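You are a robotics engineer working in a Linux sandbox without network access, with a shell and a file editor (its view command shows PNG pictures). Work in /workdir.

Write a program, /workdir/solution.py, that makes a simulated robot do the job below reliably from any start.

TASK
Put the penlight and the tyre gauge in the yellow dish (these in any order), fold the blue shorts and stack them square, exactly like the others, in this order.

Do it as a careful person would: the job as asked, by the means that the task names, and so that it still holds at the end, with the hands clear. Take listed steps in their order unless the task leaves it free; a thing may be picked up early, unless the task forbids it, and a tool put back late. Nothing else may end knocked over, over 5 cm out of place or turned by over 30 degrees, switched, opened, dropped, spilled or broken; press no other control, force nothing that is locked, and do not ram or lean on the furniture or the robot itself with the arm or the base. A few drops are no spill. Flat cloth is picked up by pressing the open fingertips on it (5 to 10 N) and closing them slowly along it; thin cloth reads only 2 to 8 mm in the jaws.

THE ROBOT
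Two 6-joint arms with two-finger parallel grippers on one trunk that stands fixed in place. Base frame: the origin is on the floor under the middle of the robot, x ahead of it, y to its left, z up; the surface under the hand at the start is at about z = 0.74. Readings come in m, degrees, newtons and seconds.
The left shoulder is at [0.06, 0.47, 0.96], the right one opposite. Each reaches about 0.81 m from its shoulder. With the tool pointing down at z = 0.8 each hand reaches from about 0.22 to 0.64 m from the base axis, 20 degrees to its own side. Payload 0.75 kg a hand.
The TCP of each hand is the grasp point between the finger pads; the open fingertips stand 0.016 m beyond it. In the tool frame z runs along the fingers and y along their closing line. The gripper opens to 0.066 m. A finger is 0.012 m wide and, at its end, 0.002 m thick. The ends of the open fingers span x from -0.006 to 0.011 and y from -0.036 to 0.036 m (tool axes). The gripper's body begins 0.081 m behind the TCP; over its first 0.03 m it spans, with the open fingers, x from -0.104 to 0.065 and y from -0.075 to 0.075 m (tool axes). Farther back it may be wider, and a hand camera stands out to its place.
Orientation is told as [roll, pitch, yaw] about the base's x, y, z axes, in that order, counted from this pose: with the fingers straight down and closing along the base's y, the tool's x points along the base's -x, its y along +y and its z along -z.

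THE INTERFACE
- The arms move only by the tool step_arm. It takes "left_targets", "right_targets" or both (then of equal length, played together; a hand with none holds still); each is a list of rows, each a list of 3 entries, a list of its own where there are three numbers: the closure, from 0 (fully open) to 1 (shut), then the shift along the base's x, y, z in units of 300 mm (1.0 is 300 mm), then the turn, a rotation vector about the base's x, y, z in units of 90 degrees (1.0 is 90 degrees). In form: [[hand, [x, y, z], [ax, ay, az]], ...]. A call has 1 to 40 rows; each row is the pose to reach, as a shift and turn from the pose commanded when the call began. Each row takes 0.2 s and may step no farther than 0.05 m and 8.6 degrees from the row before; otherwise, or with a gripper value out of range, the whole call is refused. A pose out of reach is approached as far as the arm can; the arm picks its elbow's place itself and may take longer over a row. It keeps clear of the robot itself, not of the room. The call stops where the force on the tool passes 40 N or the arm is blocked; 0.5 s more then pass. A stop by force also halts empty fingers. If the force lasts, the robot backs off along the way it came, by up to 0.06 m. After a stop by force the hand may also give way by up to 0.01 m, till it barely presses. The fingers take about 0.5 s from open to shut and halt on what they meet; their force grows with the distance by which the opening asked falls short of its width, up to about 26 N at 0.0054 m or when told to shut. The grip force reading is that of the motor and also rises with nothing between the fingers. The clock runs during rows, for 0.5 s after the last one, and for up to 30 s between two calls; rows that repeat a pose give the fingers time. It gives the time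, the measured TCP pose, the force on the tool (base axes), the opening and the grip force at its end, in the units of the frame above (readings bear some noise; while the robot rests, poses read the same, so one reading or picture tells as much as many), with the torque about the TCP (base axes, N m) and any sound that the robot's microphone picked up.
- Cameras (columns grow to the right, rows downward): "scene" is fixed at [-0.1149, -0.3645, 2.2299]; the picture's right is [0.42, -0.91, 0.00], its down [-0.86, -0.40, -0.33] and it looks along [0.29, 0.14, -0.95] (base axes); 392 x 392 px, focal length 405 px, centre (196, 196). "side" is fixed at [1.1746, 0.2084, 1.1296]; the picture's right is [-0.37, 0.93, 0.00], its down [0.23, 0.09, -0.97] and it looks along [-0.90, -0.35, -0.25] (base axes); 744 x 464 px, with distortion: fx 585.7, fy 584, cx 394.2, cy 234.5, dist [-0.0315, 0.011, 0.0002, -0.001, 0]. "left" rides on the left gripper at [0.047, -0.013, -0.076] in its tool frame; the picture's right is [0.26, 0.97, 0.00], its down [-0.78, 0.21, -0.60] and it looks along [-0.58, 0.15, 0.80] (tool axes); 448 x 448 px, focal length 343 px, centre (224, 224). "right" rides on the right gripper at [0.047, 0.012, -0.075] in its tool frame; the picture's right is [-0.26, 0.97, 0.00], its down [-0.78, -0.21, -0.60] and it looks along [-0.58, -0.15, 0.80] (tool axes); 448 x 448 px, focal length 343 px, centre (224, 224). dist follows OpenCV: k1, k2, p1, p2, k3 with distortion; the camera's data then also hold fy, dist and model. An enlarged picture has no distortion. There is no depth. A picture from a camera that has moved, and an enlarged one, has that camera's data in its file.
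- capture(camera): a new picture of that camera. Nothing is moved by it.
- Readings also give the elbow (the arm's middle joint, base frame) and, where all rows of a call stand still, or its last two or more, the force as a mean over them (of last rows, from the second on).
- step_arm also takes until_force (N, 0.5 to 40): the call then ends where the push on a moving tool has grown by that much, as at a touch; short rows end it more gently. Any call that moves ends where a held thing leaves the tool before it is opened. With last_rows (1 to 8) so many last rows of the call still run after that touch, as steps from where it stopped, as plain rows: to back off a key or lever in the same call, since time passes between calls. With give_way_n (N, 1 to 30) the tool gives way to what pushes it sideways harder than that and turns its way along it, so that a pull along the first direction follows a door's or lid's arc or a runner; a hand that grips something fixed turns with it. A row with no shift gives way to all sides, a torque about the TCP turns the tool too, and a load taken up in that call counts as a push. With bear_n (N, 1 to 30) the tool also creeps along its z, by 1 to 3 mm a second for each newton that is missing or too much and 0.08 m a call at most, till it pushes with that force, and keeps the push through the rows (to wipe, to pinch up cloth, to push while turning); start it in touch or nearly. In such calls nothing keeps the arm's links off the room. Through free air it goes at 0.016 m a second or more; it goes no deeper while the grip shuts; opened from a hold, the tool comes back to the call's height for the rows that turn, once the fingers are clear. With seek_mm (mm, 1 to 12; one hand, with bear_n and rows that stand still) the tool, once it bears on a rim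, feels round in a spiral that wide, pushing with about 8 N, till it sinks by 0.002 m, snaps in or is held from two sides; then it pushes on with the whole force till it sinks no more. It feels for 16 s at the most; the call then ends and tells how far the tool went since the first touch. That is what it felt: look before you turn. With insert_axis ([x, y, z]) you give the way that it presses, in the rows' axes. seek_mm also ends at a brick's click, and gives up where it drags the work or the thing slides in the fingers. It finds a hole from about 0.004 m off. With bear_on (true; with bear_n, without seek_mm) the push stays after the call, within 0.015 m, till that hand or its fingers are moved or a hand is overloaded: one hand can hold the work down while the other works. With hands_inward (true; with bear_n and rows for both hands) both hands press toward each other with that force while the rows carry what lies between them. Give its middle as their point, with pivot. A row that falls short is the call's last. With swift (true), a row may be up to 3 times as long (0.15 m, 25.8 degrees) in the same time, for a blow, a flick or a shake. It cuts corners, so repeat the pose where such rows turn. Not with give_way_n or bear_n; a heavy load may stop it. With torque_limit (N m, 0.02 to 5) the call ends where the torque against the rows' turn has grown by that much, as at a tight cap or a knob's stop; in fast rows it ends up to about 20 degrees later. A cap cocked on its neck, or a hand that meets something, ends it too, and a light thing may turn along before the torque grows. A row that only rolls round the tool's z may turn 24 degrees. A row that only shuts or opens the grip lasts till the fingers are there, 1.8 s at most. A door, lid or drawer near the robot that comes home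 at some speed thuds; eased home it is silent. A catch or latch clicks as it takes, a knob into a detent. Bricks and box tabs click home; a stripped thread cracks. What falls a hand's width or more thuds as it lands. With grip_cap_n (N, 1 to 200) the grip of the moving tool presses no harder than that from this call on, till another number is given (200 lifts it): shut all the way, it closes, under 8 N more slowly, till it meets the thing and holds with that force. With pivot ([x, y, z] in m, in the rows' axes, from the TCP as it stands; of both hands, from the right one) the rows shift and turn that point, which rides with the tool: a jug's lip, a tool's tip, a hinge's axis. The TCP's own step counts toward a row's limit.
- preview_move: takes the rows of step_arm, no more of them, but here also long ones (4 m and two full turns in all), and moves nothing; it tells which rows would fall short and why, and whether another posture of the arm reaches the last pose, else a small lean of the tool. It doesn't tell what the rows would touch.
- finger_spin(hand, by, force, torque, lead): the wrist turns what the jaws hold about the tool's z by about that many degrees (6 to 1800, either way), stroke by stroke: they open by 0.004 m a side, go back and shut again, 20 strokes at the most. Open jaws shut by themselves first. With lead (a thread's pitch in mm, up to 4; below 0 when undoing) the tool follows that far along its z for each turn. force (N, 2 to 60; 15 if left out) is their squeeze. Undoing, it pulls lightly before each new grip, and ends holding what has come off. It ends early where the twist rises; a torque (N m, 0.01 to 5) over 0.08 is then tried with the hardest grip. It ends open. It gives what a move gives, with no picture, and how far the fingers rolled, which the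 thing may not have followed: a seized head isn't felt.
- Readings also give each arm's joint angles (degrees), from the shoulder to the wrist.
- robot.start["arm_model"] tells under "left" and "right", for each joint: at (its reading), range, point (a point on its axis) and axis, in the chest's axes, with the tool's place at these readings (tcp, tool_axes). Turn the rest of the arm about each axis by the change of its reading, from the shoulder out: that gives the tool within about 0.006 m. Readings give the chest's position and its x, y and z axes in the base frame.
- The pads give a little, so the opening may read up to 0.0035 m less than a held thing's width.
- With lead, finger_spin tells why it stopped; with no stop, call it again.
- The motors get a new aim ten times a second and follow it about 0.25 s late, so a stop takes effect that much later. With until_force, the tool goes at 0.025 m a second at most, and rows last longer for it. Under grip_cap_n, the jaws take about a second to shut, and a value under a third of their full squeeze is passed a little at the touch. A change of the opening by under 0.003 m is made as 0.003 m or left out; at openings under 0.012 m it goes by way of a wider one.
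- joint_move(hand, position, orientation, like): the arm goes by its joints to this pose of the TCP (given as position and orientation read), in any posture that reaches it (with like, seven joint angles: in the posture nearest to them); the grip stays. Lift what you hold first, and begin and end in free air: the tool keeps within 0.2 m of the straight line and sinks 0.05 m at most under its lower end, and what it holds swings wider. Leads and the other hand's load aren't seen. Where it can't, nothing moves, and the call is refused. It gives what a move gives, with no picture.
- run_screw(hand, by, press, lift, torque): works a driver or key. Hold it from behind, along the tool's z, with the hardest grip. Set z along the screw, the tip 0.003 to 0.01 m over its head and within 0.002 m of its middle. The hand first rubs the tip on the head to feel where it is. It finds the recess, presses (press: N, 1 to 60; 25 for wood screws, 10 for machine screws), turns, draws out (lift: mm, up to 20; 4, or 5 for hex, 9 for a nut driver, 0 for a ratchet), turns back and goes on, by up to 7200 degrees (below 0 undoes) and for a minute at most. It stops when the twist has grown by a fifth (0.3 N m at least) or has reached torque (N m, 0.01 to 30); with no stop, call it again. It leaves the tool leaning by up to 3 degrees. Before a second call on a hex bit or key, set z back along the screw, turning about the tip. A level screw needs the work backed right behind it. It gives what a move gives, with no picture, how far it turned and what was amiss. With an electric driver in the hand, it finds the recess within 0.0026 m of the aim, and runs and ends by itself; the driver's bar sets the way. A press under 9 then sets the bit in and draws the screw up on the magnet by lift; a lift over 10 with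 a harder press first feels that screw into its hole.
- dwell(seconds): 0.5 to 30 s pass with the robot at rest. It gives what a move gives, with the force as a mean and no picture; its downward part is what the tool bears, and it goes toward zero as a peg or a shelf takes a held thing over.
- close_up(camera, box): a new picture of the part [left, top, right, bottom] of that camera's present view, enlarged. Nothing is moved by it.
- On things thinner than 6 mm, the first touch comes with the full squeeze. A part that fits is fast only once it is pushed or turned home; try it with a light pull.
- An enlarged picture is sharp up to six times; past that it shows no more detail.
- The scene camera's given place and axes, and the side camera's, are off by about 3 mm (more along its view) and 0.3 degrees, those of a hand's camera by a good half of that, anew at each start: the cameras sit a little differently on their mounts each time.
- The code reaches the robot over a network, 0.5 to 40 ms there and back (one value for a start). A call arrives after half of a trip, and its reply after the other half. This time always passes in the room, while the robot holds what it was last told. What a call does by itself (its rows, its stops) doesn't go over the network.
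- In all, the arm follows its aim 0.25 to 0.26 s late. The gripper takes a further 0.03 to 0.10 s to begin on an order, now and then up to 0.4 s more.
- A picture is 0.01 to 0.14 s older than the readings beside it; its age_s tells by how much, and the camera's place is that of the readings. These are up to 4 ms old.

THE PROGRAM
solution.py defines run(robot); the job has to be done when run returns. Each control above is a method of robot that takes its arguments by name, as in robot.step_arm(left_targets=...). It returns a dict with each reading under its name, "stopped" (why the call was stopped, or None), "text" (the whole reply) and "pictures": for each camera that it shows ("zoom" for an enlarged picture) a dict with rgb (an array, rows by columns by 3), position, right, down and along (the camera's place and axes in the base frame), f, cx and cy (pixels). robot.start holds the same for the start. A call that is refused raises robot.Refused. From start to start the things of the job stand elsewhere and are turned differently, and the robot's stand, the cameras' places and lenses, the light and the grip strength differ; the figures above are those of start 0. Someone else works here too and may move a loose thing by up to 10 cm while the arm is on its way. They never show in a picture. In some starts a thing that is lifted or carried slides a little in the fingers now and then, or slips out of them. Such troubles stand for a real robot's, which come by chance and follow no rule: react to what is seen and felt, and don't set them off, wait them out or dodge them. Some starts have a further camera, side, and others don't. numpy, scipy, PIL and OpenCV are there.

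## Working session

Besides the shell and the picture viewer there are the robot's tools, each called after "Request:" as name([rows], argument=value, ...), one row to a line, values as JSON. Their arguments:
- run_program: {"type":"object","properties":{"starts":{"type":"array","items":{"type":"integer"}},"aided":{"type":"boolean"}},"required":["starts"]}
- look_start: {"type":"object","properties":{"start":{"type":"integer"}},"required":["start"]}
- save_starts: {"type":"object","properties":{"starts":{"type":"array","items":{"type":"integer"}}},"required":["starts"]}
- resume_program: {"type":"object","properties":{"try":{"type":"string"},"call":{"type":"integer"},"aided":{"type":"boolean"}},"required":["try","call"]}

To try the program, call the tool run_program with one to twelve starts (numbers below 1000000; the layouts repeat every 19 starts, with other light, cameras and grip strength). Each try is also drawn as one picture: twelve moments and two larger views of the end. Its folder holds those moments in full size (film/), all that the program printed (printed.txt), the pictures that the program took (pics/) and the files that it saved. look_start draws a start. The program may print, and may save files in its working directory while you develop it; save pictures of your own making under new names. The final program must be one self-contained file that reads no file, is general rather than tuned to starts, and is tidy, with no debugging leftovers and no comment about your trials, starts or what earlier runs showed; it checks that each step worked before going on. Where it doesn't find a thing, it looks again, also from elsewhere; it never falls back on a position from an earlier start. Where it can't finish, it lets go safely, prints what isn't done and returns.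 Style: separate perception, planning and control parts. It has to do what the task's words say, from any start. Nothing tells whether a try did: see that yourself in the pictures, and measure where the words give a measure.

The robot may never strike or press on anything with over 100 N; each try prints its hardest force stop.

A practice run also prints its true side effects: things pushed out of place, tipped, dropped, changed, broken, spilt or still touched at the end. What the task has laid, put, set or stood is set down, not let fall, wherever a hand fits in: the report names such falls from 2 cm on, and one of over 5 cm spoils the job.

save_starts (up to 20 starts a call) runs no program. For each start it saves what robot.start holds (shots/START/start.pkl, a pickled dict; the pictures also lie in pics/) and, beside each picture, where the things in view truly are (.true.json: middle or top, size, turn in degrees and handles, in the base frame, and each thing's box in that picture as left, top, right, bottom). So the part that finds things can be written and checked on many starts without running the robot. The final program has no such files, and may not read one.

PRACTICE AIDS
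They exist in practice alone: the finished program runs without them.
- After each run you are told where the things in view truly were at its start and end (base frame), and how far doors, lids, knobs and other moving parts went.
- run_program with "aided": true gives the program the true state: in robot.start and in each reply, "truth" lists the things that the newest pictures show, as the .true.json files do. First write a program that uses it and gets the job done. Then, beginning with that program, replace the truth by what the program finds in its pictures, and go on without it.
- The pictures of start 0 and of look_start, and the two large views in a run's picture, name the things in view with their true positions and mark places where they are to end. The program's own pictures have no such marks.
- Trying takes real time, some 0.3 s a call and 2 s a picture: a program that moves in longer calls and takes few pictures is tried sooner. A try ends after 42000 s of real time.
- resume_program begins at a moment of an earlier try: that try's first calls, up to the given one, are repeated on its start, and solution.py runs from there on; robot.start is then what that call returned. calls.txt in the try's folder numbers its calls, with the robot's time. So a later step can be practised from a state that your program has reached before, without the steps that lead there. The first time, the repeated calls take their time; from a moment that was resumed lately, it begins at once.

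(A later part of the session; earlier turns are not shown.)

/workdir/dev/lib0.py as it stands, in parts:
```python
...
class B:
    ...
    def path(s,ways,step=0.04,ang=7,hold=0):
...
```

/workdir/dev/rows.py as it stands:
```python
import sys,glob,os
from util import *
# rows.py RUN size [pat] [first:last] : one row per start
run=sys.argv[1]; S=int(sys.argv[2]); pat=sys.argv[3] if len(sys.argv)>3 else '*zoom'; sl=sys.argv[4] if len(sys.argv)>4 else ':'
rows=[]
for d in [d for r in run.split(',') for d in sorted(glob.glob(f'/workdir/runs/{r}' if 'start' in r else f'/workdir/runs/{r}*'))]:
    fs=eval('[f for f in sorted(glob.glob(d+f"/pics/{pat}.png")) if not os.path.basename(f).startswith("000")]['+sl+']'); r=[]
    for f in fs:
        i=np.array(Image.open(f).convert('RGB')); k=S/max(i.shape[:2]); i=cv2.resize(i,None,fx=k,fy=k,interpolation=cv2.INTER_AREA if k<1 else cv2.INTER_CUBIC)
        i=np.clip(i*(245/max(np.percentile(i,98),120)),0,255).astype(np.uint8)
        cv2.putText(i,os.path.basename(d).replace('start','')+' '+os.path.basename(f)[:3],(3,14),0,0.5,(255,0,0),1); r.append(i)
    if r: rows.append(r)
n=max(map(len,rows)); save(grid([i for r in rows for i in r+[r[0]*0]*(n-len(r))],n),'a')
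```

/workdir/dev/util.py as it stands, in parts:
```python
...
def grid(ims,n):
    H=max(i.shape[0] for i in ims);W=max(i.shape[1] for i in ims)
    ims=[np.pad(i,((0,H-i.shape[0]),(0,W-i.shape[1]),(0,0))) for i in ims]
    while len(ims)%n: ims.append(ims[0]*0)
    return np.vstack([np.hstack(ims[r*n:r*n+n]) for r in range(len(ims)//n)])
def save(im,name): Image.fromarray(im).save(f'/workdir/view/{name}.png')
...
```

Request:
run_program(starts=[12,2,16,15,4,9,1,7], aided=true)

```text
start 12: the program ran to its end; ended at 120 s after 63 calls; force stops 0; side effects: none; picture: runs/011_start12/film.png
truly, at the start (base frame, m): penlight middle [0.296, 0.483, 0.751], turned 156.0 degrees; yellow dish inside top [0.32, -0.47, 0.744], turned -90.0 degrees; tyre gauge middle [0.33, 0.408, 0.749], turned -32.0 degrees; blue shorts middle [0.556, 0.4, 0.777], its own corners (two of the hem, then the upper outer ends) [[0.535, 0.359, 0.745], [0.663, 0.337, 0.745], [0.686, 0.439, 0.75], [0.548, 0.498, 0.746]], the middle of its top edge [0.634, 0.402, 0.745], 18% lying open; grey laundry tray middle [0.577, 0.402, 0.762], turned -14.0 degrees
truly, at the end (base frame, m): penlight middle [0.296, 0.483, 0.751], turned 156.0 degrees; yellow dish inside top [0.32, -0.47, 0.744], turned -90.0 degrees; tyre gauge middle [0.33, 0.408, 0.749], turned -32.0 degrees; blue shorts middle [0.623, -0.307, 0.789], its own corners (two of the hem, then the upper outer ends) [[0.685, -0.499, 0.78], [0.522, -0.242, 0.753], [0.641, -0.141, 0.742], [0.718, -0.243, 0.778]], the middle of its top edge [0.721, -0.208, 0.793], 28% lying open; grey laundry tray middle [0.578, 0.402, 0.762], turned -14.0 degrees

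start 2: the program ran to its end; ended at 115 s after 71 calls; force stops 0; side effects: none; picture: runs/011_start2/film.png
truly, at the start (base frame, m): penlight middle [0.461, 0.478, 0.751], turned 80.0 degrees; yellow dish inside top [0.42, -0.37, 0.744], turned -90.0 degrees; tyre gauge middle [0.399, 0.481, 0.749], turned -108.0 degrees; blue shorts middle [0.644, 0.415, 0.777], its own corners (two of the hem, then the upper outer ends) [[0.632, 0.37, 0.745], [0.762, 0.375, 0.745], [0.764, 0.48, 0.75], [0.617, 0.51, 0.746]], the middle of its top edge [0.72, 0.434, 0.745], 18% lying open; grey laundry tray middle [0.665, 0.421, 0.762], turned -2.0 degrees
truly, at the end (base frame, m): penlight middle [0.461, 0.478, 0.751], turned 80.0 degrees; yellow dish inside top [0.42, -0.37, 0.744], turned -90.0 degrees; tyre gauge middle [0.399, 0.481, 0.749], turned -108.0 degrees; blue shorts middle [0.546, -0.207, 0.772], its own corners (two of the hem, then the upper outer ends) [[0.619, -0.28, 0.774], [0.65, -0.201, 0.741], [0.383, -0.191, 0.759], [0.701, -0.107, 0.769]], the middle of its top edge [0.528, -0.105, 0.745], 25% lying open; yellow dish middle [0.42, -0.37, 0.752], turned -90.0 degrees

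start 16: the program ran to its end; ended at 122 s after 72 calls; force stops 0; side effects: none; picture: runs/011_start16/film.png
truly, at the start (base frame, m): penlight middle [0.319, 0.287, 0.751], turned 78.0 degrees; yellow dish inside top [0.32, -0.47, 0.744], turned -90.0 degrees; tyre gauge middle [0.319, 0.458, 0.749], turned 155.0 degrees; blue shorts middle [0.55, 0.32, 0.777], its own corners (two of the hem, then the upper outer ends) [[0.558, 0.274, 0.745], [0.674, 0.334, 0.745], [0.632, 0.429, 0.75], [0.486, 0.395, 0.746]], the middle of its top edge [0.611, 0.369, 0.745], 18% lying open; grey laundry tray middle [0.566, 0.334, 0.762], turned 23.0 degrees
truly, at the end (base frame, m): penlight middle [0.319, 0.287, 0.751], turned 78.0 degrees; yellow dish inside top [0.32, -0.47, 0.744], turned -90.0 degrees; tyre gauge middle [0.319, 0.458, 0.749], turned 155.0 degrees; blue shorts middle [0.529, -0.386, 0.783], its own corners (two of the hem, then the upper outer ends) [[0.568, -0.275, 0.757], [0.511, -0.465, 0.813], [0.488, -0.439, 0.774], [0.473, -0.208, 0.746]], the middle of its top edge [0.44, -0.339, 0.752], 25% lying open; grey laundry tray middle [0.565, 0.337, 0.762], turned 23.0 degrees

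start 15: the program ran to its end; ended at 97 s after 52 calls; force stops 2, the hardest at 40 N; side effects: none; picture: runs/011_start15/film.png
truly, at the start (base frame, m): penlight middle [0.378, 0.395, 0.751], turned -77.0 degrees; yellow dish inside top [0.37, -0.42, 0.744], turned -90.0 degrees; tyre gauge middle [0.548, 0.2, 0.749], turned -18.0 degrees; blue shorts middle [0.593, 0.46, 0.777], its own corners (two of the hem, then the upper outer ends) [[0.583, 0.414, 0.745], [0.713, 0.424, 0.745], [0.711, 0.529, 0.75], [0.563, 0.553, 0.746]], the middle of its top edge [0.669, 0.481, 0.745], 18% lying open; grey laundry tray middle [0.614, 0.466, 0.762], turned 1.0 degrees
truly, at the end (base frame, m): penlight middle [0.378, 0.395, 0.751], turned -77.0 degrees; yellow dish inside top [0.37, -0.42, 0.744], turned -90.0 degrees; tyre gauge middle [0.548, 0.2, 0.749], turned -18.0 degrees; blue shorts middle [0.499, -0.18, 0.765], its own corners (two of the hem, then the upper outer ends) [[0.614, -0.087, 0.742], [0.398, -0.322, 0.742], [0.389, -0.075, 0.75], [0.438, -0.015, 0.749]], the middle of its top edge [0.552, -0.008, 0.775], 28% lying open; yellow dish middle [0.37, -0.42, 0.752], turned -90.0 degrees
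ERR Setback('the right hand does not reach [0.36 0.22 0.76]')

start 4: the program ran to its end; ended at 115 s after 61 calls; force stops 0; side effects: none; picture: runs/011_start4/film.png
truly, at the start (base frame, m): penlight middle [0.353, 0.516, 0.751], turned 118.0 degrees; yellow dish inside top [0.37, -0.42, 0.744], turned -90.0 degrees; tyre gauge middle [0.527, 0.224, 0.749], turned -26.0 degrees; blue shorts middle [0.59, 0.456, 0.777], its own corners (two of the hem, then the upper outer ends) [[0.587, 0.41, 0.745], [0.714, 0.441, 0.745], [0.694, 0.544, 0.75], [0.544, 0.543, 0.746]], the middle of its top edge [0.661, 0.489, 0.745], 18% lying open
truly, at the end (base frame, m): penlight middle [0.353, 0.516, 0.751], turned 118.0 degrees; yellow dish inside top [0.37, -0.42, 0.744], turned -90.0 degrees; tyre gauge middle [0.503, 0.233, 0.749], turned -50.0 degrees; blue shorts middle [0.744, -0.398, 0.791], its own corners (two of the hem, then the upper outer ends) [[0.781, -0.497, 0.814], [0.569, -0.37, 0.782], [0.772, -0.225, 0.762], [0.82, -0.385, 0.817]], the middle of its top edge [0.861, -0.333, 0.812], 27% lying open; yellow dish middle [0.37, -0.42, 0.752], turned -90.0 degrees

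start 9: the program ran to its end; ended at 109 s after 67 calls; force stops 1, the hardest at 48 N; side effects: none; picture: runs/011_start9/film.png
truly, at the start (base frame, m): penlight middle [0.248, 0.442, 0.751], turned -69.0 degrees; yellow dish inside top [0.27, -0.42, 0.744], turned -90.0 degrees; tyre gauge middle [0.27, 0.209, 0.749], turned -80.0 degrees; blue shorts middle [0.475, 0.473, 0.777], its own corners (two of the hem, then the upper outer ends) [[0.458, 0.43, 0.745], [0.588, 0.419, 0.745], [0.603, 0.522, 0.75], [0.46, 0.57, 0.746]], the middle of its top edge [0.553, 0.482, 0.745], 18% lying open; grey laundry tray middle [0.497, 0.476, 0.762], turned -9.0 degrees
truly, at the end (base frame, m): penlight middle [0.248, 0.442, 0.751], turned -69.0 degrees; yellow dish inside top [0.27, -0.42, 0.744], turned -90.0 degrees; tyre gauge middle [0.261, 0.209, 0.749], turned -89.0 degrees; blue shorts middle [0.394, -0.096, 0.767], its own corners (two of the hem, then the upper outer ends) [[0.461, -0.246, 0.784], [0.463, -0.158, 0.787], [0.265, -0.137, 0.745], [0.475, 0.073, 0.753]], the middle of its top edge [0.357, 0.003, 0.743], 30% lying open; grey laundry tray middle [0.497, 0.478, 0.762], turned -9.0 degrees; folded blue shorts middle [0.497, -0.328, 0.764], turned -109.0 degrees; yellow dish middle [0.27, -0.42, 0.752], turned -90.0 degrees; folded blue shorts middle [0.5, -0.316, 0.748], turned -111.0 degrees

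start 1: the program ran to its end; ended at 95 s after 57 calls; force stops 0; side effects: none; picture: runs/011_start1/film.png
truly, at the start (base frame, m): penlight middle [0.301, 0.319, 0.751], turned 115.0 degrees; yellow dish inside top [0.27, -0.32, 0.744], turned -90.0 degrees; tyre gauge middle [0.29, 0.574, 0.749], turned 156.0 degrees; blue shorts middle [0.513, 0.505, 0.777], its own corners (two of the hem, then the upper outer ends) [[0.5, 0.46, 0.745], [0.63, 0.462, 0.745], [0.635, 0.566, 0.75], [0.488, 0.6, 0.746]], the middle of its top edge [0.59, 0.521, 0.745], 18% lying open; grey laundry tray middle [0.534, 0.51, 0.762], turned -3.0 degrees; yellow dish middle [0.27, -0.32, 0.752], turned -90.0 degrees; folded blue shorts middle [0.534, -0.274, 0.764], turned -92.0 degrees; folded blue shorts middle [0.525, -0.272, 0.748], turned -95.0 degrees
truly, at the end (base frame, m): penlight middle [0.301, 0.319, 0.751], turned 115.0 degrees; yellow dish inside top [0.27, -0.32, 0.744], turned -90.0 degrees; tyre gauge middle [0.29, 0.574, 0.749], turned 156.0 degrees; blue shorts middle [0.422, -0.047, 0.762], its own corners (two of the hem, then the upper outer ends) [[0.633, 0.107, 0.753], [0.476, -0.183, 0.798], [0.235, -0.178, 0.743], [0.359, 0.128, 0.767]], the middle of its top edge [0.319, -0.025, 0.746], 40% lying open; yellow dish middle [0.27, -0.32, 0.752], turned -90.0 degrees; grey laundry tray middle [0.535, 0.513, 0.762], turned -4.0 degrees; folded blue shorts middle [0.534, -0.274, 0.764], turned -92.0 degrees; folded blue shorts middle [0.525, -0.272, 0.748], turned -95.0 degrees
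ERR Setback('the right hand does not reach [0.19 0.25 0.76]')

start 7: the program ran to its end; ended at 112 s after 64 calls; force stops 0; side effects: none; picture: runs/011_start7/film.png
truly, at the start (base frame, m): penlight middle [0.384, 0.471, 0.751], turned -126.0 degrees; yellow dish inside top [0.37, -0.52, 0.744], turned -90.0 degrees; tyre gauge middle [0.381, 0.287, 0.749], turned 149.0 degrees; blue shorts middle [0.6, 0.296, 0.777], its own corners (two of the hem, then the upper outer ends) [[0.58, 0.254, 0.745], [0.709, 0.236, 0.745], [0.73, 0.338, 0.75], [0.59, 0.394, 0.746]], the middle of its top edge [0.678, 0.3, 0.745], 18% lying open; grey laundry tray middle [0.621, 0.298, 0.762], turned -12.0 degrees
truly, at the end (base frame, m): penlight middle [0.384, 0.471, 0.751], turned -126.0 degrees; yellow dish inside top [0.37, -0.52, 0.744], turned -90.0 degrees; tyre gauge middle [0.381, 0.287, 0.749], turned 149.0 degrees; blue shorts middle [0.611, -0.47, 0.789], its own corners (two of the hem, then the upper outer ends) [[0.646, -0.589, 0.774], [0.541, -0.374, 0.742], [0.621, -0.276, 0.747], [0.697, -0.437, 0.802]], the middle of its top edge [0.702, -0.411, 0.778], 28% lying open
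```

```bash
cd /workdir/dev; python3 rows.py 011 240 '*zoom' -6:
```

```text
(no output)
```

View /workdir/view/a.png

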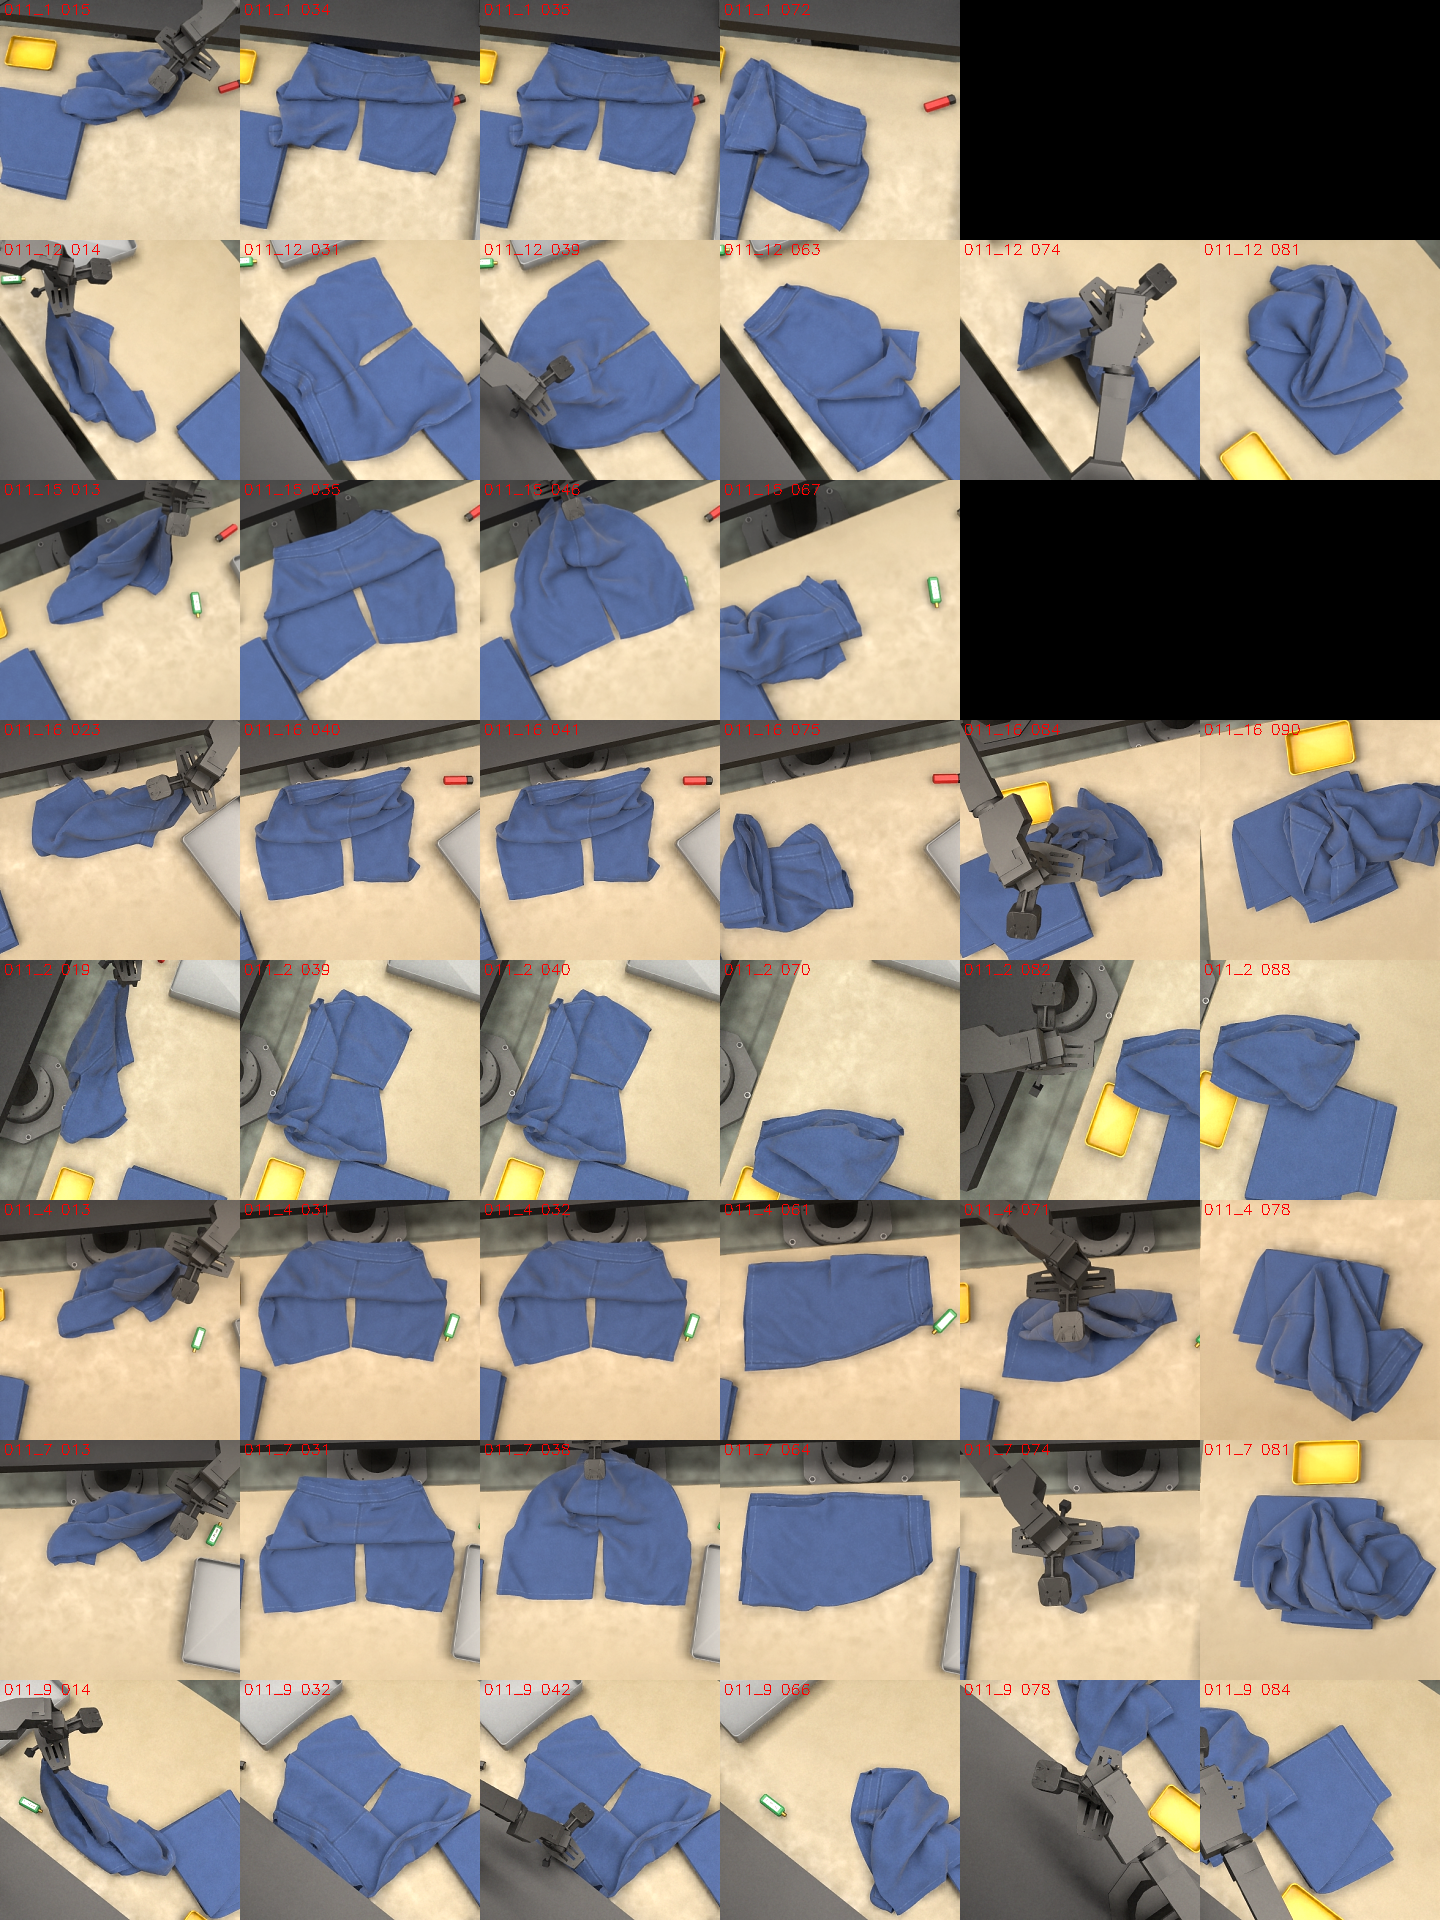

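```bash
cd /workdir/runs; for s in 1 12 15 16 2 9 4 7; do echo "== $s"; sed -n '/GAP/,/SPAN2/p' 011_start$s/log.txt | grep -v "close_up\|capture right" | sed -e 's/rt[0-9]*//' -e 's/\[ */[/g' -e 's/  */ /g' | grep -v "travel\|press" | cut -c1-230; done
```

```text
== 1
GAP [(15, 54, 4), (5, -35, 136), (-4, 11, 42), (-14, 14, 40), (-24, 16, 40), (-34, 15, 34), (-44, 15, 30), (-54, 16, 28), (-64, 16, 24), (-74, 16, 20), (-84, 17, 18), (-94, 16, 16), (-104, 13, 18), (-114, 13, 18), (-124, 14, 20), 
#30 [59.0 ] hems<U2 | r [0.456 0.079 0.76 ] e[4 1 20] F[2 3 15] o0.0337 g0 y17 t38
#31 [60.0 ] hems<U2 | r [0.446 0.063 0.775] e[-5 -9 -32] F[4 7 -2] o0.0337 g0 y18 t34
#35 [67.4 ] gather<hems | r [0.459 0.079 0.761] e[5 1 20] F[0 0 15] o0.0041 g10 y17 t38
#36 [68.5 ] gather<hems | r [0.448 0.063 0.761] e[-3 -9 -21] F[4 8 1] o0.003 g6 y17 t35
#37 [69.6 ] tighten<gather | r [0.448 0.062 0.761] e[-3 -10 -21] F[4 7 1] o0.0022 g33 y17 t35
#38 [70.3 ] U2<main | r [0.475 0.03 0.77 ] e[-6 -11 -31] F[4 7 -2] o0.0022 g34 y17 t34
 >> left hand OOR: row 3 (row 3: the arm would meet the robot's body; sho by 0.016 m and 0.0 degrees)
 >> left hand OOR: row 1 (row 1: the arm would meet the robot's body; sho by 0.009 m and 0.0 degrees)
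 >> left hand OOR: row 1 (row 1: the arm would meet the robot's body; sho by 0.006 m and 0.0 degrees)
 >> left hand OOR: row 1 (row 1: the arm would meet the robot's body; sho by 0.007 m and 0.0 degrees)
#44 [78.2 ] gather<pinch | l [0.217 0.078 0.762] e[0 -2 -1] F[-1 2 1] o0.0 g26 y-3 t2
#45 [79.0 ] gather<pinch | l [0.217 0.079 0.769] e[-2 4 -16] F[0 1 -2] o0.0 g26 y-3 t4
#46 capture scene cloth [[0.52, 0.252, 0.742], [0.485, -0.124, 0.779], [0.182, -0.102, 0.744], [0.21, 0.235, 0.767]] neck [0.211, 0.071, 0.745] open 0.55 top 0.793
#47 [83.1 ] U2<main | l [0.449 0.265 1.067] e[-1 -5 -3] F[-3 1 -3] o0.0 g26 y-90 t1 | r [0.454 -0.111 1.046] e[4 -1 -24] F[2 2 -2] o0.0022 g32 y-70 t7
#48 [83.8 ] stretch<U2 | l [0.452 0.274 1.065] e[2 -8 -6] F[3 -1 2] o0.0 g26 y-90 t1 | r [0.453 -0.121 1.046] e[3 1 -23] F[6 6 2] o0.0022 g33 y-70 t7
#49 [84.5 ] stretch<U2 | l [0.454 0.286 1.057] e[4 -8 -14] F[5 -3 1] o0.0 g26 y-90 t3 | r [0.452 -0.133 1.047] e[2 1 -22] F[5 6 1] o0.0022 g33 y-70 t7
#50 [85.2 ] stretch<U2 | l [0.454 0.298 1.058] e[4 -8 -14] F[5 -2 2] o0.0 g26 y-90 t3 | r [0.452 -0.145 1.048] e[2 1 -21] F[5 6 2] o0.0022 g34 y-70 t7
#51 [85.9 ] stretch<U2 | l [0.454 0.31 1.058] e[4 -8 -13] F[5 -1 1] o0.0 g26 y-90 t3 | r [0.453 -0.157 1.048] e[3 1 -20] F[6 5 1] o0.0022 g33 y-70 t7
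#52 capture side cloth [[0.632, 0.11, 0.753], [0.531, -0.218, 0.841], [0.204, -0.125, 0.744], [0.352, 0.163, 0.767]] neck [0.295, 0.017, 0.745] open 0.44 top 1.055
SPAN2 0.4668270450605877
== 12
GAP [(25, -14, 26), (15, -12, 22), (5, -12, 22), (-4, -13, 20), (-14, -12, 18), (-24, -13, 16), (-34, -13, 16), (-44, -13, 16), (-54, -14, 14), (-64, -14, 14), (-74, -13, 12), (-84, -13, 12), (-94, -12, 10), (-104, -12, 10), (-114
#34 [64.3 ] hems<U2 | r [0.583 -0.019 0.763] e[7 -1 24] F[-4 -4 16] o0.0504 g0 y12 t42
#35 [65.8 ] hems<U2 | r [0.568 -0.033 0.773] e[-6 -8 -33] F[5 6 -2] o0.0529 g1 y11 t38
#39 [73.5 ] gather<hems | r [0.586 -0.018 0.762] e[7 1 24] F[-3 -4 17] o0.0081 g17 y11 t42
#40 [74.6 ] gather<hems | r [0.572 -0.031 0.762] e[-2 -6 -19] F[5 6 2] o0.0076 g15 y12 t39
#41 capture scene cloth [[0.595, 0.216, 0.748], [0.57, -0.196, 0.741], [0.17, -0.092, 0.715], [0.179, 0.047, 0.746]] neck [0.2, -0.015, 0.88] open 0.69 top 0.89
#42 [78.1 ] U2<main | l [0.448 0.172 1.062] e[-2 2 -8] F[-6 3 -6] o0.0034 g33 y-90 t1 | r [0.454 -0.207 1.052] e[4 3 -18] F[6 5 1] o0.0076 g16 y-79 t3
#43 [79.0 ] stretch<U2 | l [0.451 0.18 1.048] e[1 -2 -22] F[5 -7 1] o0.0034 g33 y-90 t3 | r [0.452 -0.219 1.051] e[2 3 -19] F[5 6 1] o0.0076 g16 y-79 t3
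#44 [79.8 ] stretch<U2 | l [0.449 0.188 1.049] e[0 -6 -21] F[6 -10 1] o0.0034 g33 y-91 t3 | r [0.451 -0.227 1.05 ] e[0 7 -20] F[5 9 0] o0.0076 g16 y-79 t3
#45 capture side cloth [[0.608, -0.036, 0.752], [0.474, -0.249, 0.824], [0.411, 0.186, 0.871], [0.458, 0.219, 0.899]] neck [0.448, 0.191, 1.052] open 0.19 top 1.069
SPAN2 0.41500291565240843
== 15
GAP [(5, 5, 210), (-4, 15, 30), (-14, 22, 16), (-24, 22, 16), (-34, 22, 16), (-44, 20, 16), (-54, 19, 14), (-64, 19, 10), (-74, 16, 8), (-84, 16, 8), (-94, 16, 4)]
#39 [75.2 ] gather<hems | r [0.574 -0.014 0.767] e[8 4 29] F[0 -1 12] o0.005 g5 y7 t47
#40 [76.8 ] gather<hems | r [0.565 -0.022 0.768] e[-1 -4 -13] F[2 2 -1] o0.0029 g30 y7 t44
#41 capture scene cloth [[0.6, 0.185, 0.747], [0.604, -0.243, 0.753], [0.172, -0.083, 0.723], [0.182, 0.055, 0.735]] neck [0.198, -0.02, 0.888] open 0.68 top 0.888
#42 [80.8 ] U2<main | l [0.485 0.167 1.07 ] e[0 -3 0] F[-6 4 -5] o0.0062 g4 y-90 t4 | r [0.49 -0.202 1.073] e[5 8 3] F[3 2 0] o0.0029 g30 y-79 t3
#43 [86.9 ] tighten<U2 | l [0.485 0.166 1.07 ] e[0 -4 0] F[0 -1 1] o0.0062 g4 y-90 t5
#44 [87.6 ] stretch<U2 | l [0.488 0.175 1.056] e[3 -7 -13] F[6 -5 2] o0.0062 g4 y-90 t3 | r [0.492 -0.212 1.064] e[7 10 -6] F[9 7 3] o0.0029 g30 y-80 t4
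#45 [88.3 ] stretch<U2 | l [0.488 0.185 1.055] e[3 -9 -15] F[7 -7 2] o0.0062 g4 y-91 t3 | r [0.49 -0.222 1.064] e[5 12 -6] F[8 8 2] o0.0029 g30 y-79 t4
#46 [90.0 ] stretch<U2 | l [0.49 0.202 1.057] e[5 -4 -13] F[4 -3 2] o0.0 g23 y-90 t3 | r [0.493 -0.239 1.065] e[7 7 -5] F[1 1 -1] o0.0029 g30 y-80 t4
 >> stopped in row 1 (left hand): the held thing left the tool; the commanded pose is now the measured one
#47 capture side cloth [[0.614, -0.087, 0.742], [0.471, -0.323, 0.868], [0.388, -0.076, 0.75], [0.438, -0.015, 0.749]] neck [0.545, -0.005, 0.779] open 0.22 top 1.071
SPAN2 0.44119667949793095
== 16
GAP [(0, 15, 34), (-9, 15, 34), (-19, 14, 32), (-29, 14, 36), (-39, 15, 34), (-49, 12, 32), (-59, 11, 34), (-69, 9, 30), (-79, 7, 34), (-89, 4, 32), (-99, 3, 34), (-109, 12, 12)]
#35 [69.4 ] hems<U2 | r [0.509 -0.069 0.76 ] e[3 -3 13] F[-3 -3 12] o0.0422 g0 y-16 t17
#36 [70.9 ] hems<U2 | r [0.5 -0.082 0.78 ] e[-4 -12 -29] F[4 5 -2] o0.0425 g0 y-15 t15
#40 [75.8 ] gather<hems | r [0.51 -0.064 0.76 ] e[4 -1 13] F[0 3 17] o0.0037 g24 y-16 t17
#41 [76.8 ] gather<hems | r [0.499 -0.079 0.761] e[-6 -9 -24] F[5 6 -1] o0.0037 g24 y-15 t16
#42 [77.6 ] U2<main | r [0.523 -0.111 0.773] e[-12 -10 -32] F[0 0 -2] o0.0037 g24 y-15 t15
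#45 [83.9 ] gather<pinch | l [0.289 -0.023 0.76 ] e[1 3 10] F[0 2 10] o0.0085 g18 y-16 t1
#46 [84.8 ] gather<pinch | l [0.285 -0.013 0.765] e[-2 10 -20] F[2 -5 -2] o0.0078 g16 y-16 t2
#47 capture scene cloth [[0.567, 0.034, 0.742], [0.537, -0.245, 0.741], [0.296, -0.172, 0.761], [0.284, 0.134, 0.753]] neck [0.29, -0.015, 0.768] open 0.47 top 0.804
#48 [88.3 ] U2<main | l [0.449 0.17 1.067] e[-1 0 -3] F[-6 2 -4] o0.0061 g13 y-90 t1 | r [0.456 -0.207 1.049] e[6 3 -21] F[5 6 0] o0.0034 g24 y-89 t3
#49 [90.6 ] tighten<U2 | l [0.448 0.168 1.065] e[-2 -2 -5] F[2 -1 2] o0.0 g19 y-90 t1
#50 [91.3 ] stretch<U2 | l [0.453 0.179 1.058] e[3 -3 -12] F[5 -3 2] o0.0 g18 y-90 t2 | r [0.454 -0.222 1.05 ] e[4 0 -19] F[7 4 2] o0.0034 g24 y-90 t3
#51 [92.0 ] stretch<U2 | l [0.453 0.192 1.055] e[3 -2 -16] F[6 -4 2] o0.0 g18 y-90 t3 | r [0.454 -0.235 1.051] e[3 -1 -18] F[6 3 1] o0.0034 g24 y-90 t3
#52 [92.7 ] stretch<U2 | l [0.452 0.204 1.056] e[3 -2 -15] F[5 -4 3] o0.0 g18 y-90 t3 | r [0.454 -0.245 1.05 ] e[4 1 -19] F[6 4 1] o0.0034 g24 y-89 t3
#53 [93.4 ] stretch<U2 | l [0.453 0.216 1.057] e[3 -2 -14] F[5 -3 2] o0.0 g18 y-90 t3 | r [0.453 -0.257 1.052] e[3 1 -17] F[7 4 0] o0.0034 g24 y-90 t3
#54 capture side cloth [[0.522, -0.274, 0.797], [0.543, -0.3, 0.827], [0.365, -0.057, 0.742], [0.555, -0.033, 0.744]] neck [0.434, -0.017, 0.752] open 0.22 top 1.046
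SPAN2 0.47312895705082353
== 2
GAP [(-14, 16, 136), (-24, 0, 60), (-34, -5, 16), (-94, -2, 6), (-104, -3, 8), (-114, -3, 12), (-124, -3, 12), (-134, -4, 14)]
#35 [67.5 ] gather<hems | r [0.532 -0.023 0.764] e[5 4 21] F[-2 -2 12] o0.0055 g6 y-3 t34
#36 [68.9 ] gather<hems | r [0.519 -0.035 0.765] e[-6 -6 -18] F[3 3 0] o0.0021 g31 y-2 t31
#37 [69.7 ] U2<main | r [0.544 -0.061 0.781] e[-10 -3 -22] F[4 6 -2] o0.0021 g30 y-2 t31
 >> left hand OOR: row 12 (row 12: the arm would meet the other arm; sho by 0.029 m and 0.0 degrees)
 >> left hand OOR: row 1 (row 1: the arm would meet the other arm; sho by 0.013 m and 0.0 degrees)
 >> left hand OOR: row 1 (row 1: the arm would meet the other arm; sho by 0.012 m and 0.0 degrees)
 >> left hand OOR: row 1 (row 1: the arm would meet the other arm; sho by 0.012 m and 0.0 degrees)
 >> left hand OOR: row 1 (row 1: the arm would meet the other arm; sho by 0.011 m and 0.0 degrees)
#43 [76.5 ] gather<pinch | l [0.359 0.007 0.859] e[0 -1 0] F[0 0 1] o0.0 g24 y-3 t1
#44 [77.2 ] gather<pinch | l [0.359 0.007 0.859] e[-6 23 74] F[0 1 1] o0.0 g24 y-3 t1
 >> left hand OOR: row 1 (row 1: the arm would meet the other arm; sho by 0.02 m and 0.0 degrees)
#45 capture scene cloth [[0.649, 0.093, 0.742], [0.639, -0.197, 0.742], [0.356, -0.178, 0.778], [0.397, 0.151, 0.764]] neck [0.368, -0.019, 0.767] open 0.48 top 0.812
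#46 [81.1 ] U2<main | l [0.533 0.167 1.068] e[-2 -3 -2] F[-5 4 -3] o0.0 g24 y-90 t14 | r [0.541 -0.206 1.052] e[6 4 -18] F[4 2 -1] o0.0021 g31 y-90 t8
#47 [81.9 ] stretch<U2 | l [0.538 0.176 1.047] e[3 -6 -24] F[8 -5 3] o0.0 g24 y-90 t12 | r [0.54 -0.218 1.053] e[5 4 -17] F[8 4 2] o0.0021 g31 y-90 t8
#48 [82.6 ] stretch<U2 | l [0.537 0.188 1.048] e[2 -6 -22] F[7 -4 3] o0.0 g24 y-90 t12 | r [0.54 -0.229 1.054] e[5 5 -15] F[7 4 1] o0.0021 g31 y-90 t8
#49 [83.4 ] stretch<U2 | l [0.537 0.201 1.048] e[3 -5 -23] F[8 -3 3] o0.0 g25 y-90 t12 | r [0.54 -0.242 1.055] e[5 3 -15] F[7 4 2] o0.0021 g31 y-90 t8
#50 [84.1 ] stretch<U2 | l [0.537 0.212 1.048] e[2 -6 -22] F[8 -3 2] o0.0 g24 y-90 t12 | r [0.539 -0.255 1.056] e[3 3 -14] F[7 2 1] o0.0021 g31 y-90 t8
#51 capture side cloth [[0.549, -0.227, 0.792], [0.645, -0.204, 0.742], [0.372, -0.163, 0.78], [0.685, -0.105, 0.759]] neck [0.515, -0.092, 0.761] open 0.22 top 1.053
SPAN2 0.4669669581458628
== 9
GAP [(-9, 26, 160), (-19, 16, 36), (-59, -5, 4), (-69, -4, 6), (-79, -5, 8), (-89, -6, 10), (-99, -7, 12), (-109, -10, 14), (-119, -11, 16), (-129, -13, 20)]
#37 [67.9 ] gather<hems | r [0.477 0.065 0.761] e[-2 9 22] F[0 2 10] o0.0043 g7 y18 t42
#38 [69.0 ] gather<hems | r [0.472 0.057 0.763] e[-6 0 -18] F[3 7 -3] o0.0039 g7 y18 t39
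#39 [70.2 ] tighten<gather | r [0.47 0.056 0.763] e[-8 -1 -18] F[0 2 0] o0.0031 g33 y18 t39
#40 capture scene cloth [[0.548, 0.239, 0.741], [0.577, -0.121, 0.741], [0.191, -0.067, 0.782], [0.201, 0.227, 0.754]] neck [0.202, 0.078, 0.744] open 0.67 top 0.794
#41 [74.2 ] U2<main | l [0.442 0.26 1.084] e[-9 -10 14] F[-4 1 -2] o0.0 g26 y-91 t3 | r [0.455 -0.099 1.055] e[5 11 -15] F[4 3 -1] o0.0031 g33 y-70 t10
#42 [75.0 ] stretch<U2 | l [0.445 0.27 1.078] e[-5 -12 7] F[4 -3 3] o0.0 g26 y-91 t4 | r [0.453 -0.11 1.058] e[2 12 -11] F[6 6 3] o0.0031 g33 y-70 t10
#43 [75.7 ] stretch<U2 | l [0.444 0.281 1.075] e[-5 -13 4] F[5 -3 2] o0.0 g26 y-91 t4 | r [0.453 -0.122 1.058] e[2 12 -10] F[6 7 0] o0.0031 g34 y-70 t10
#44 [76.5 ] stretch<U2 | l [0.445 0.293 1.077] e[-4 -13 5] F[4 -2 3] o0.0 g26 y-91 t4 | r [0.454 -0.134 1.059] e[3 12 -9] F[5 7 2] o0.0031 g33 y-70 t10
#45 [77.2 ] stretch<U2 | l [0.445 0.306 1.078] e[-4 -12 5] F[5 -1 3] o0.0 g26 y-91 t4 | r [0.453 -0.146 1.059] e[2 12 -9] F[5 6 0] o0.0031 g33 y-70 t10
#46 [78.0 ] stretch<U2 | l [0.444 0.318 1.079] e[-4 -11 6] F[4 -3 2] o0.0 g25 y-91 t4 | r [0.453 -0.159 1.059] e[2 11 -8] F[5 6 0] o0.0031 g33 y-70 t10
#47 capture side cloth [[0.369, -0.245, 0.834], [0.435, -0.182, 0.802], [0.295, -0.085, 0.756], [0.513, 0.077, 0.753]] neck [0.386, 0.039, 0.75] open 0.28 top 1.054
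SPAN2 0.4780935682478902
== 4
GAP [(-9, 14, 144), (-19, 3, 70), (-29, -15, 12), (-39, -15, 12), (-49, -15, 12), (-59, -14, 14), (-69, -16, 18), (-79, -17, 20), (-89, -15, 24), (-99, -18, 26), (-109, -19, 28), (-119, -18, 30), (-129, -19, 28)]
#30 [59.7 ] gather<hems | r [0.529 -0.047 0.759] e[3 1 20] F[-3 -2 12] o0.0059 g4 y-7 t30
#31 [61.3 ] gather<hems | r [0.52 -0.056 0.763] e[-5 -5 -20] F[4 6 -3] o0.0032 g33 y-7 t27
#32 [62.0 ] U2<main | r [0.548 -0.084 0.782] e[-8 -4 -21] F[6 6 -2] o0.0032 g33 y-7 t27
#36 [72.7 ] gather<pinch | l [0.296 -0.008 0.755] e[1 -2 10] F[-2 3 11] o0.0062 g8 y-7 t1
#37 [73.6 ] gather<pinch | l [0.291 0.002 0.763] e[-4 6 -22] F[2 -4 -3] o0.0054 g5 y-7 t2
#38 [74.7 ] tighten<gather | l [0.291 0.003 0.763] e[-3 7 -22] F[2 -5 -3] o0.0041 g32 y-7 t2
#39 capture scene cloth [[0.639, 0.084, 0.741], [0.591, -0.221, 0.741], [0.241, -0.129, 0.675], [0.334, 0.137, 0.754]] neck [0.289, 0.013, 0.756] open 0.61 top 0.796
#40 [78.2 ] U2<main | l [0.484 0.169 1.066] e[-1 -1 -4] F[-6 4 -5] o0.0041 g32 y-90 t4 | r [0.49 -0.205 1.053] e[5 5 -17] F[2 2 -2] o0.0032 g33 y-89 t3
#41 [78.9 ] stretch<U2 | l [0.487 0.177 1.049] e[2 -5 -22] F[8 -5 2] o0.0041 g34 y-90 t2 | r [0.49 -0.216 1.057] e[4 6 -13] F[9 6 1] o0.0032 g33 y-90 t3
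#42 [79.7 ] stretch<U2 | l [0.485 0.186 1.049] e[0 -8 -21] F[6 -8 3] o0.0041 g33 y-90 t2 | r [0.488 -0.226 1.057] e[3 8 -12] F[7 8 2] o0.0032 g33 y-89 t3
#43 capture side cloth [[0.505, -0.257, 0.808], [0.48, -0.261, 0.791], [0.465, 0.199, 0.865], [0.51, 0.184, 0.899]] neck [0.485, 0.2, 1.039] open 0.13 top 1.063
SPAN2 0.41198984210778794
== 7
GAP [(-4, 50, 80), (-14, 32, 36), (-24, 31, 38), (-34, 33, 38), (-44, 30, 36), (-54, 29, 34), (-64, 28, 28), (-74, 26, 28), (-84, 27, 26), (-94, 26, 24), (-104, 24, 24), (-114, 25, 22), (-124, 24, 20), (-134, 22, 20)]
#34 [63.2 ] hems<U2 | r [0.558 -0.073 0.762] e[1 -4 18] F[-4 -3 10] o0.0376 g1 y-6 t29
#35 [64.1 ] hems<U2 | r [0.548 -0.08 0.786] e[-6 -7 -23] F[6 6 -1] o0.037 g0 y-6 t27
#39 [71.5 ] gather<hems | r [0.561 -0.071 0.762] e[2 -3 18] F[-3 -4 11] o0.0055 g4 y-7 t29
#40 [72.4 ] gather<hems | r [0.549 -0.081 0.763] e[-5 -8 -20] F[6 5 -2] o0.0053 g3 y-7 t27
#41 [73.3 ] tighten<gather | r [0.548 -0.083 0.763] e[-6 -9 -20] F[6 6 1] o0.0036 g21 y-7 t27
#42 capture scene cloth [[0.599, 0.119, 0.741], [0.59, -0.302, 0.75], [0.178, -0.107, 0.712], [0.189, 0.008, 0.724]] neck [0.199, -0.062, 0.883] open 0.66 top 0.883
#43 [77.0 ] U2<main | l [0.481 0.119 1.054] e[-4 -1 -16] F[-3 1 -3] o0.0042 g21 y-90 t13 | r [0.491 -0.26 1.057] e[6 0 -13] F[6 3 0] o0.0036 g21 y-90 t2
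#44 [77.7 ] stretch<U2 | l [0.485 0.126 1.046] e[0 -6 -24] F[7 -8 2] o0.0042 g21 y-90 t13 | r [0.488 -0.267 1.057] e[3 5 -13] F[8 6 0] o0.0036 g21 y-90 t3
#45 [78.5 ] stretch<U2 | l [0.48 0.132 1.048] e[-4 -12 -22] F[6 -10 1] o0.0042 g21 y-91 t13 | r [0.485 -0.272 1.058] e[0 12 -12] F[7 9 1] o0.0036 g20 y-89 t2
#46 capture side cloth [[0.486, -0.311, 0.801], [0.473, -0.329, 0.822], [0.47, 0.137, 0.869], [0.5, 0.13, 0.871]] neck [0.482, 0.142, 1.047] open 0.13 top 1.068
SPAN2 0.4037576129313229
```

```bash
cd /workdir/dev; python3 rows.py 011 300 '*right' :; python3 - <<'E'
import sys,glob; sys.path.insert(0,'/workdir/dev')
from util import *
ims=[]
for s in (1,12,15,16,2,9,4,7):
    for f in sorted(glob.glob(f'/workdir/runs/011_start{s}/pics/*right.png'))[1:]:
        i=np.array(Image.open(f).convert('RGB')); i=cv2.resize(i,(360,360),interpolation=cv2.INTER_AREA); cv2.putText(i,f'{s} '+f[-13:-10],(3,14),0,0.5,(255,0,0),1); ims.append(i)
save(grid(ims,5),'a')
E
```

```text
(no output)
```

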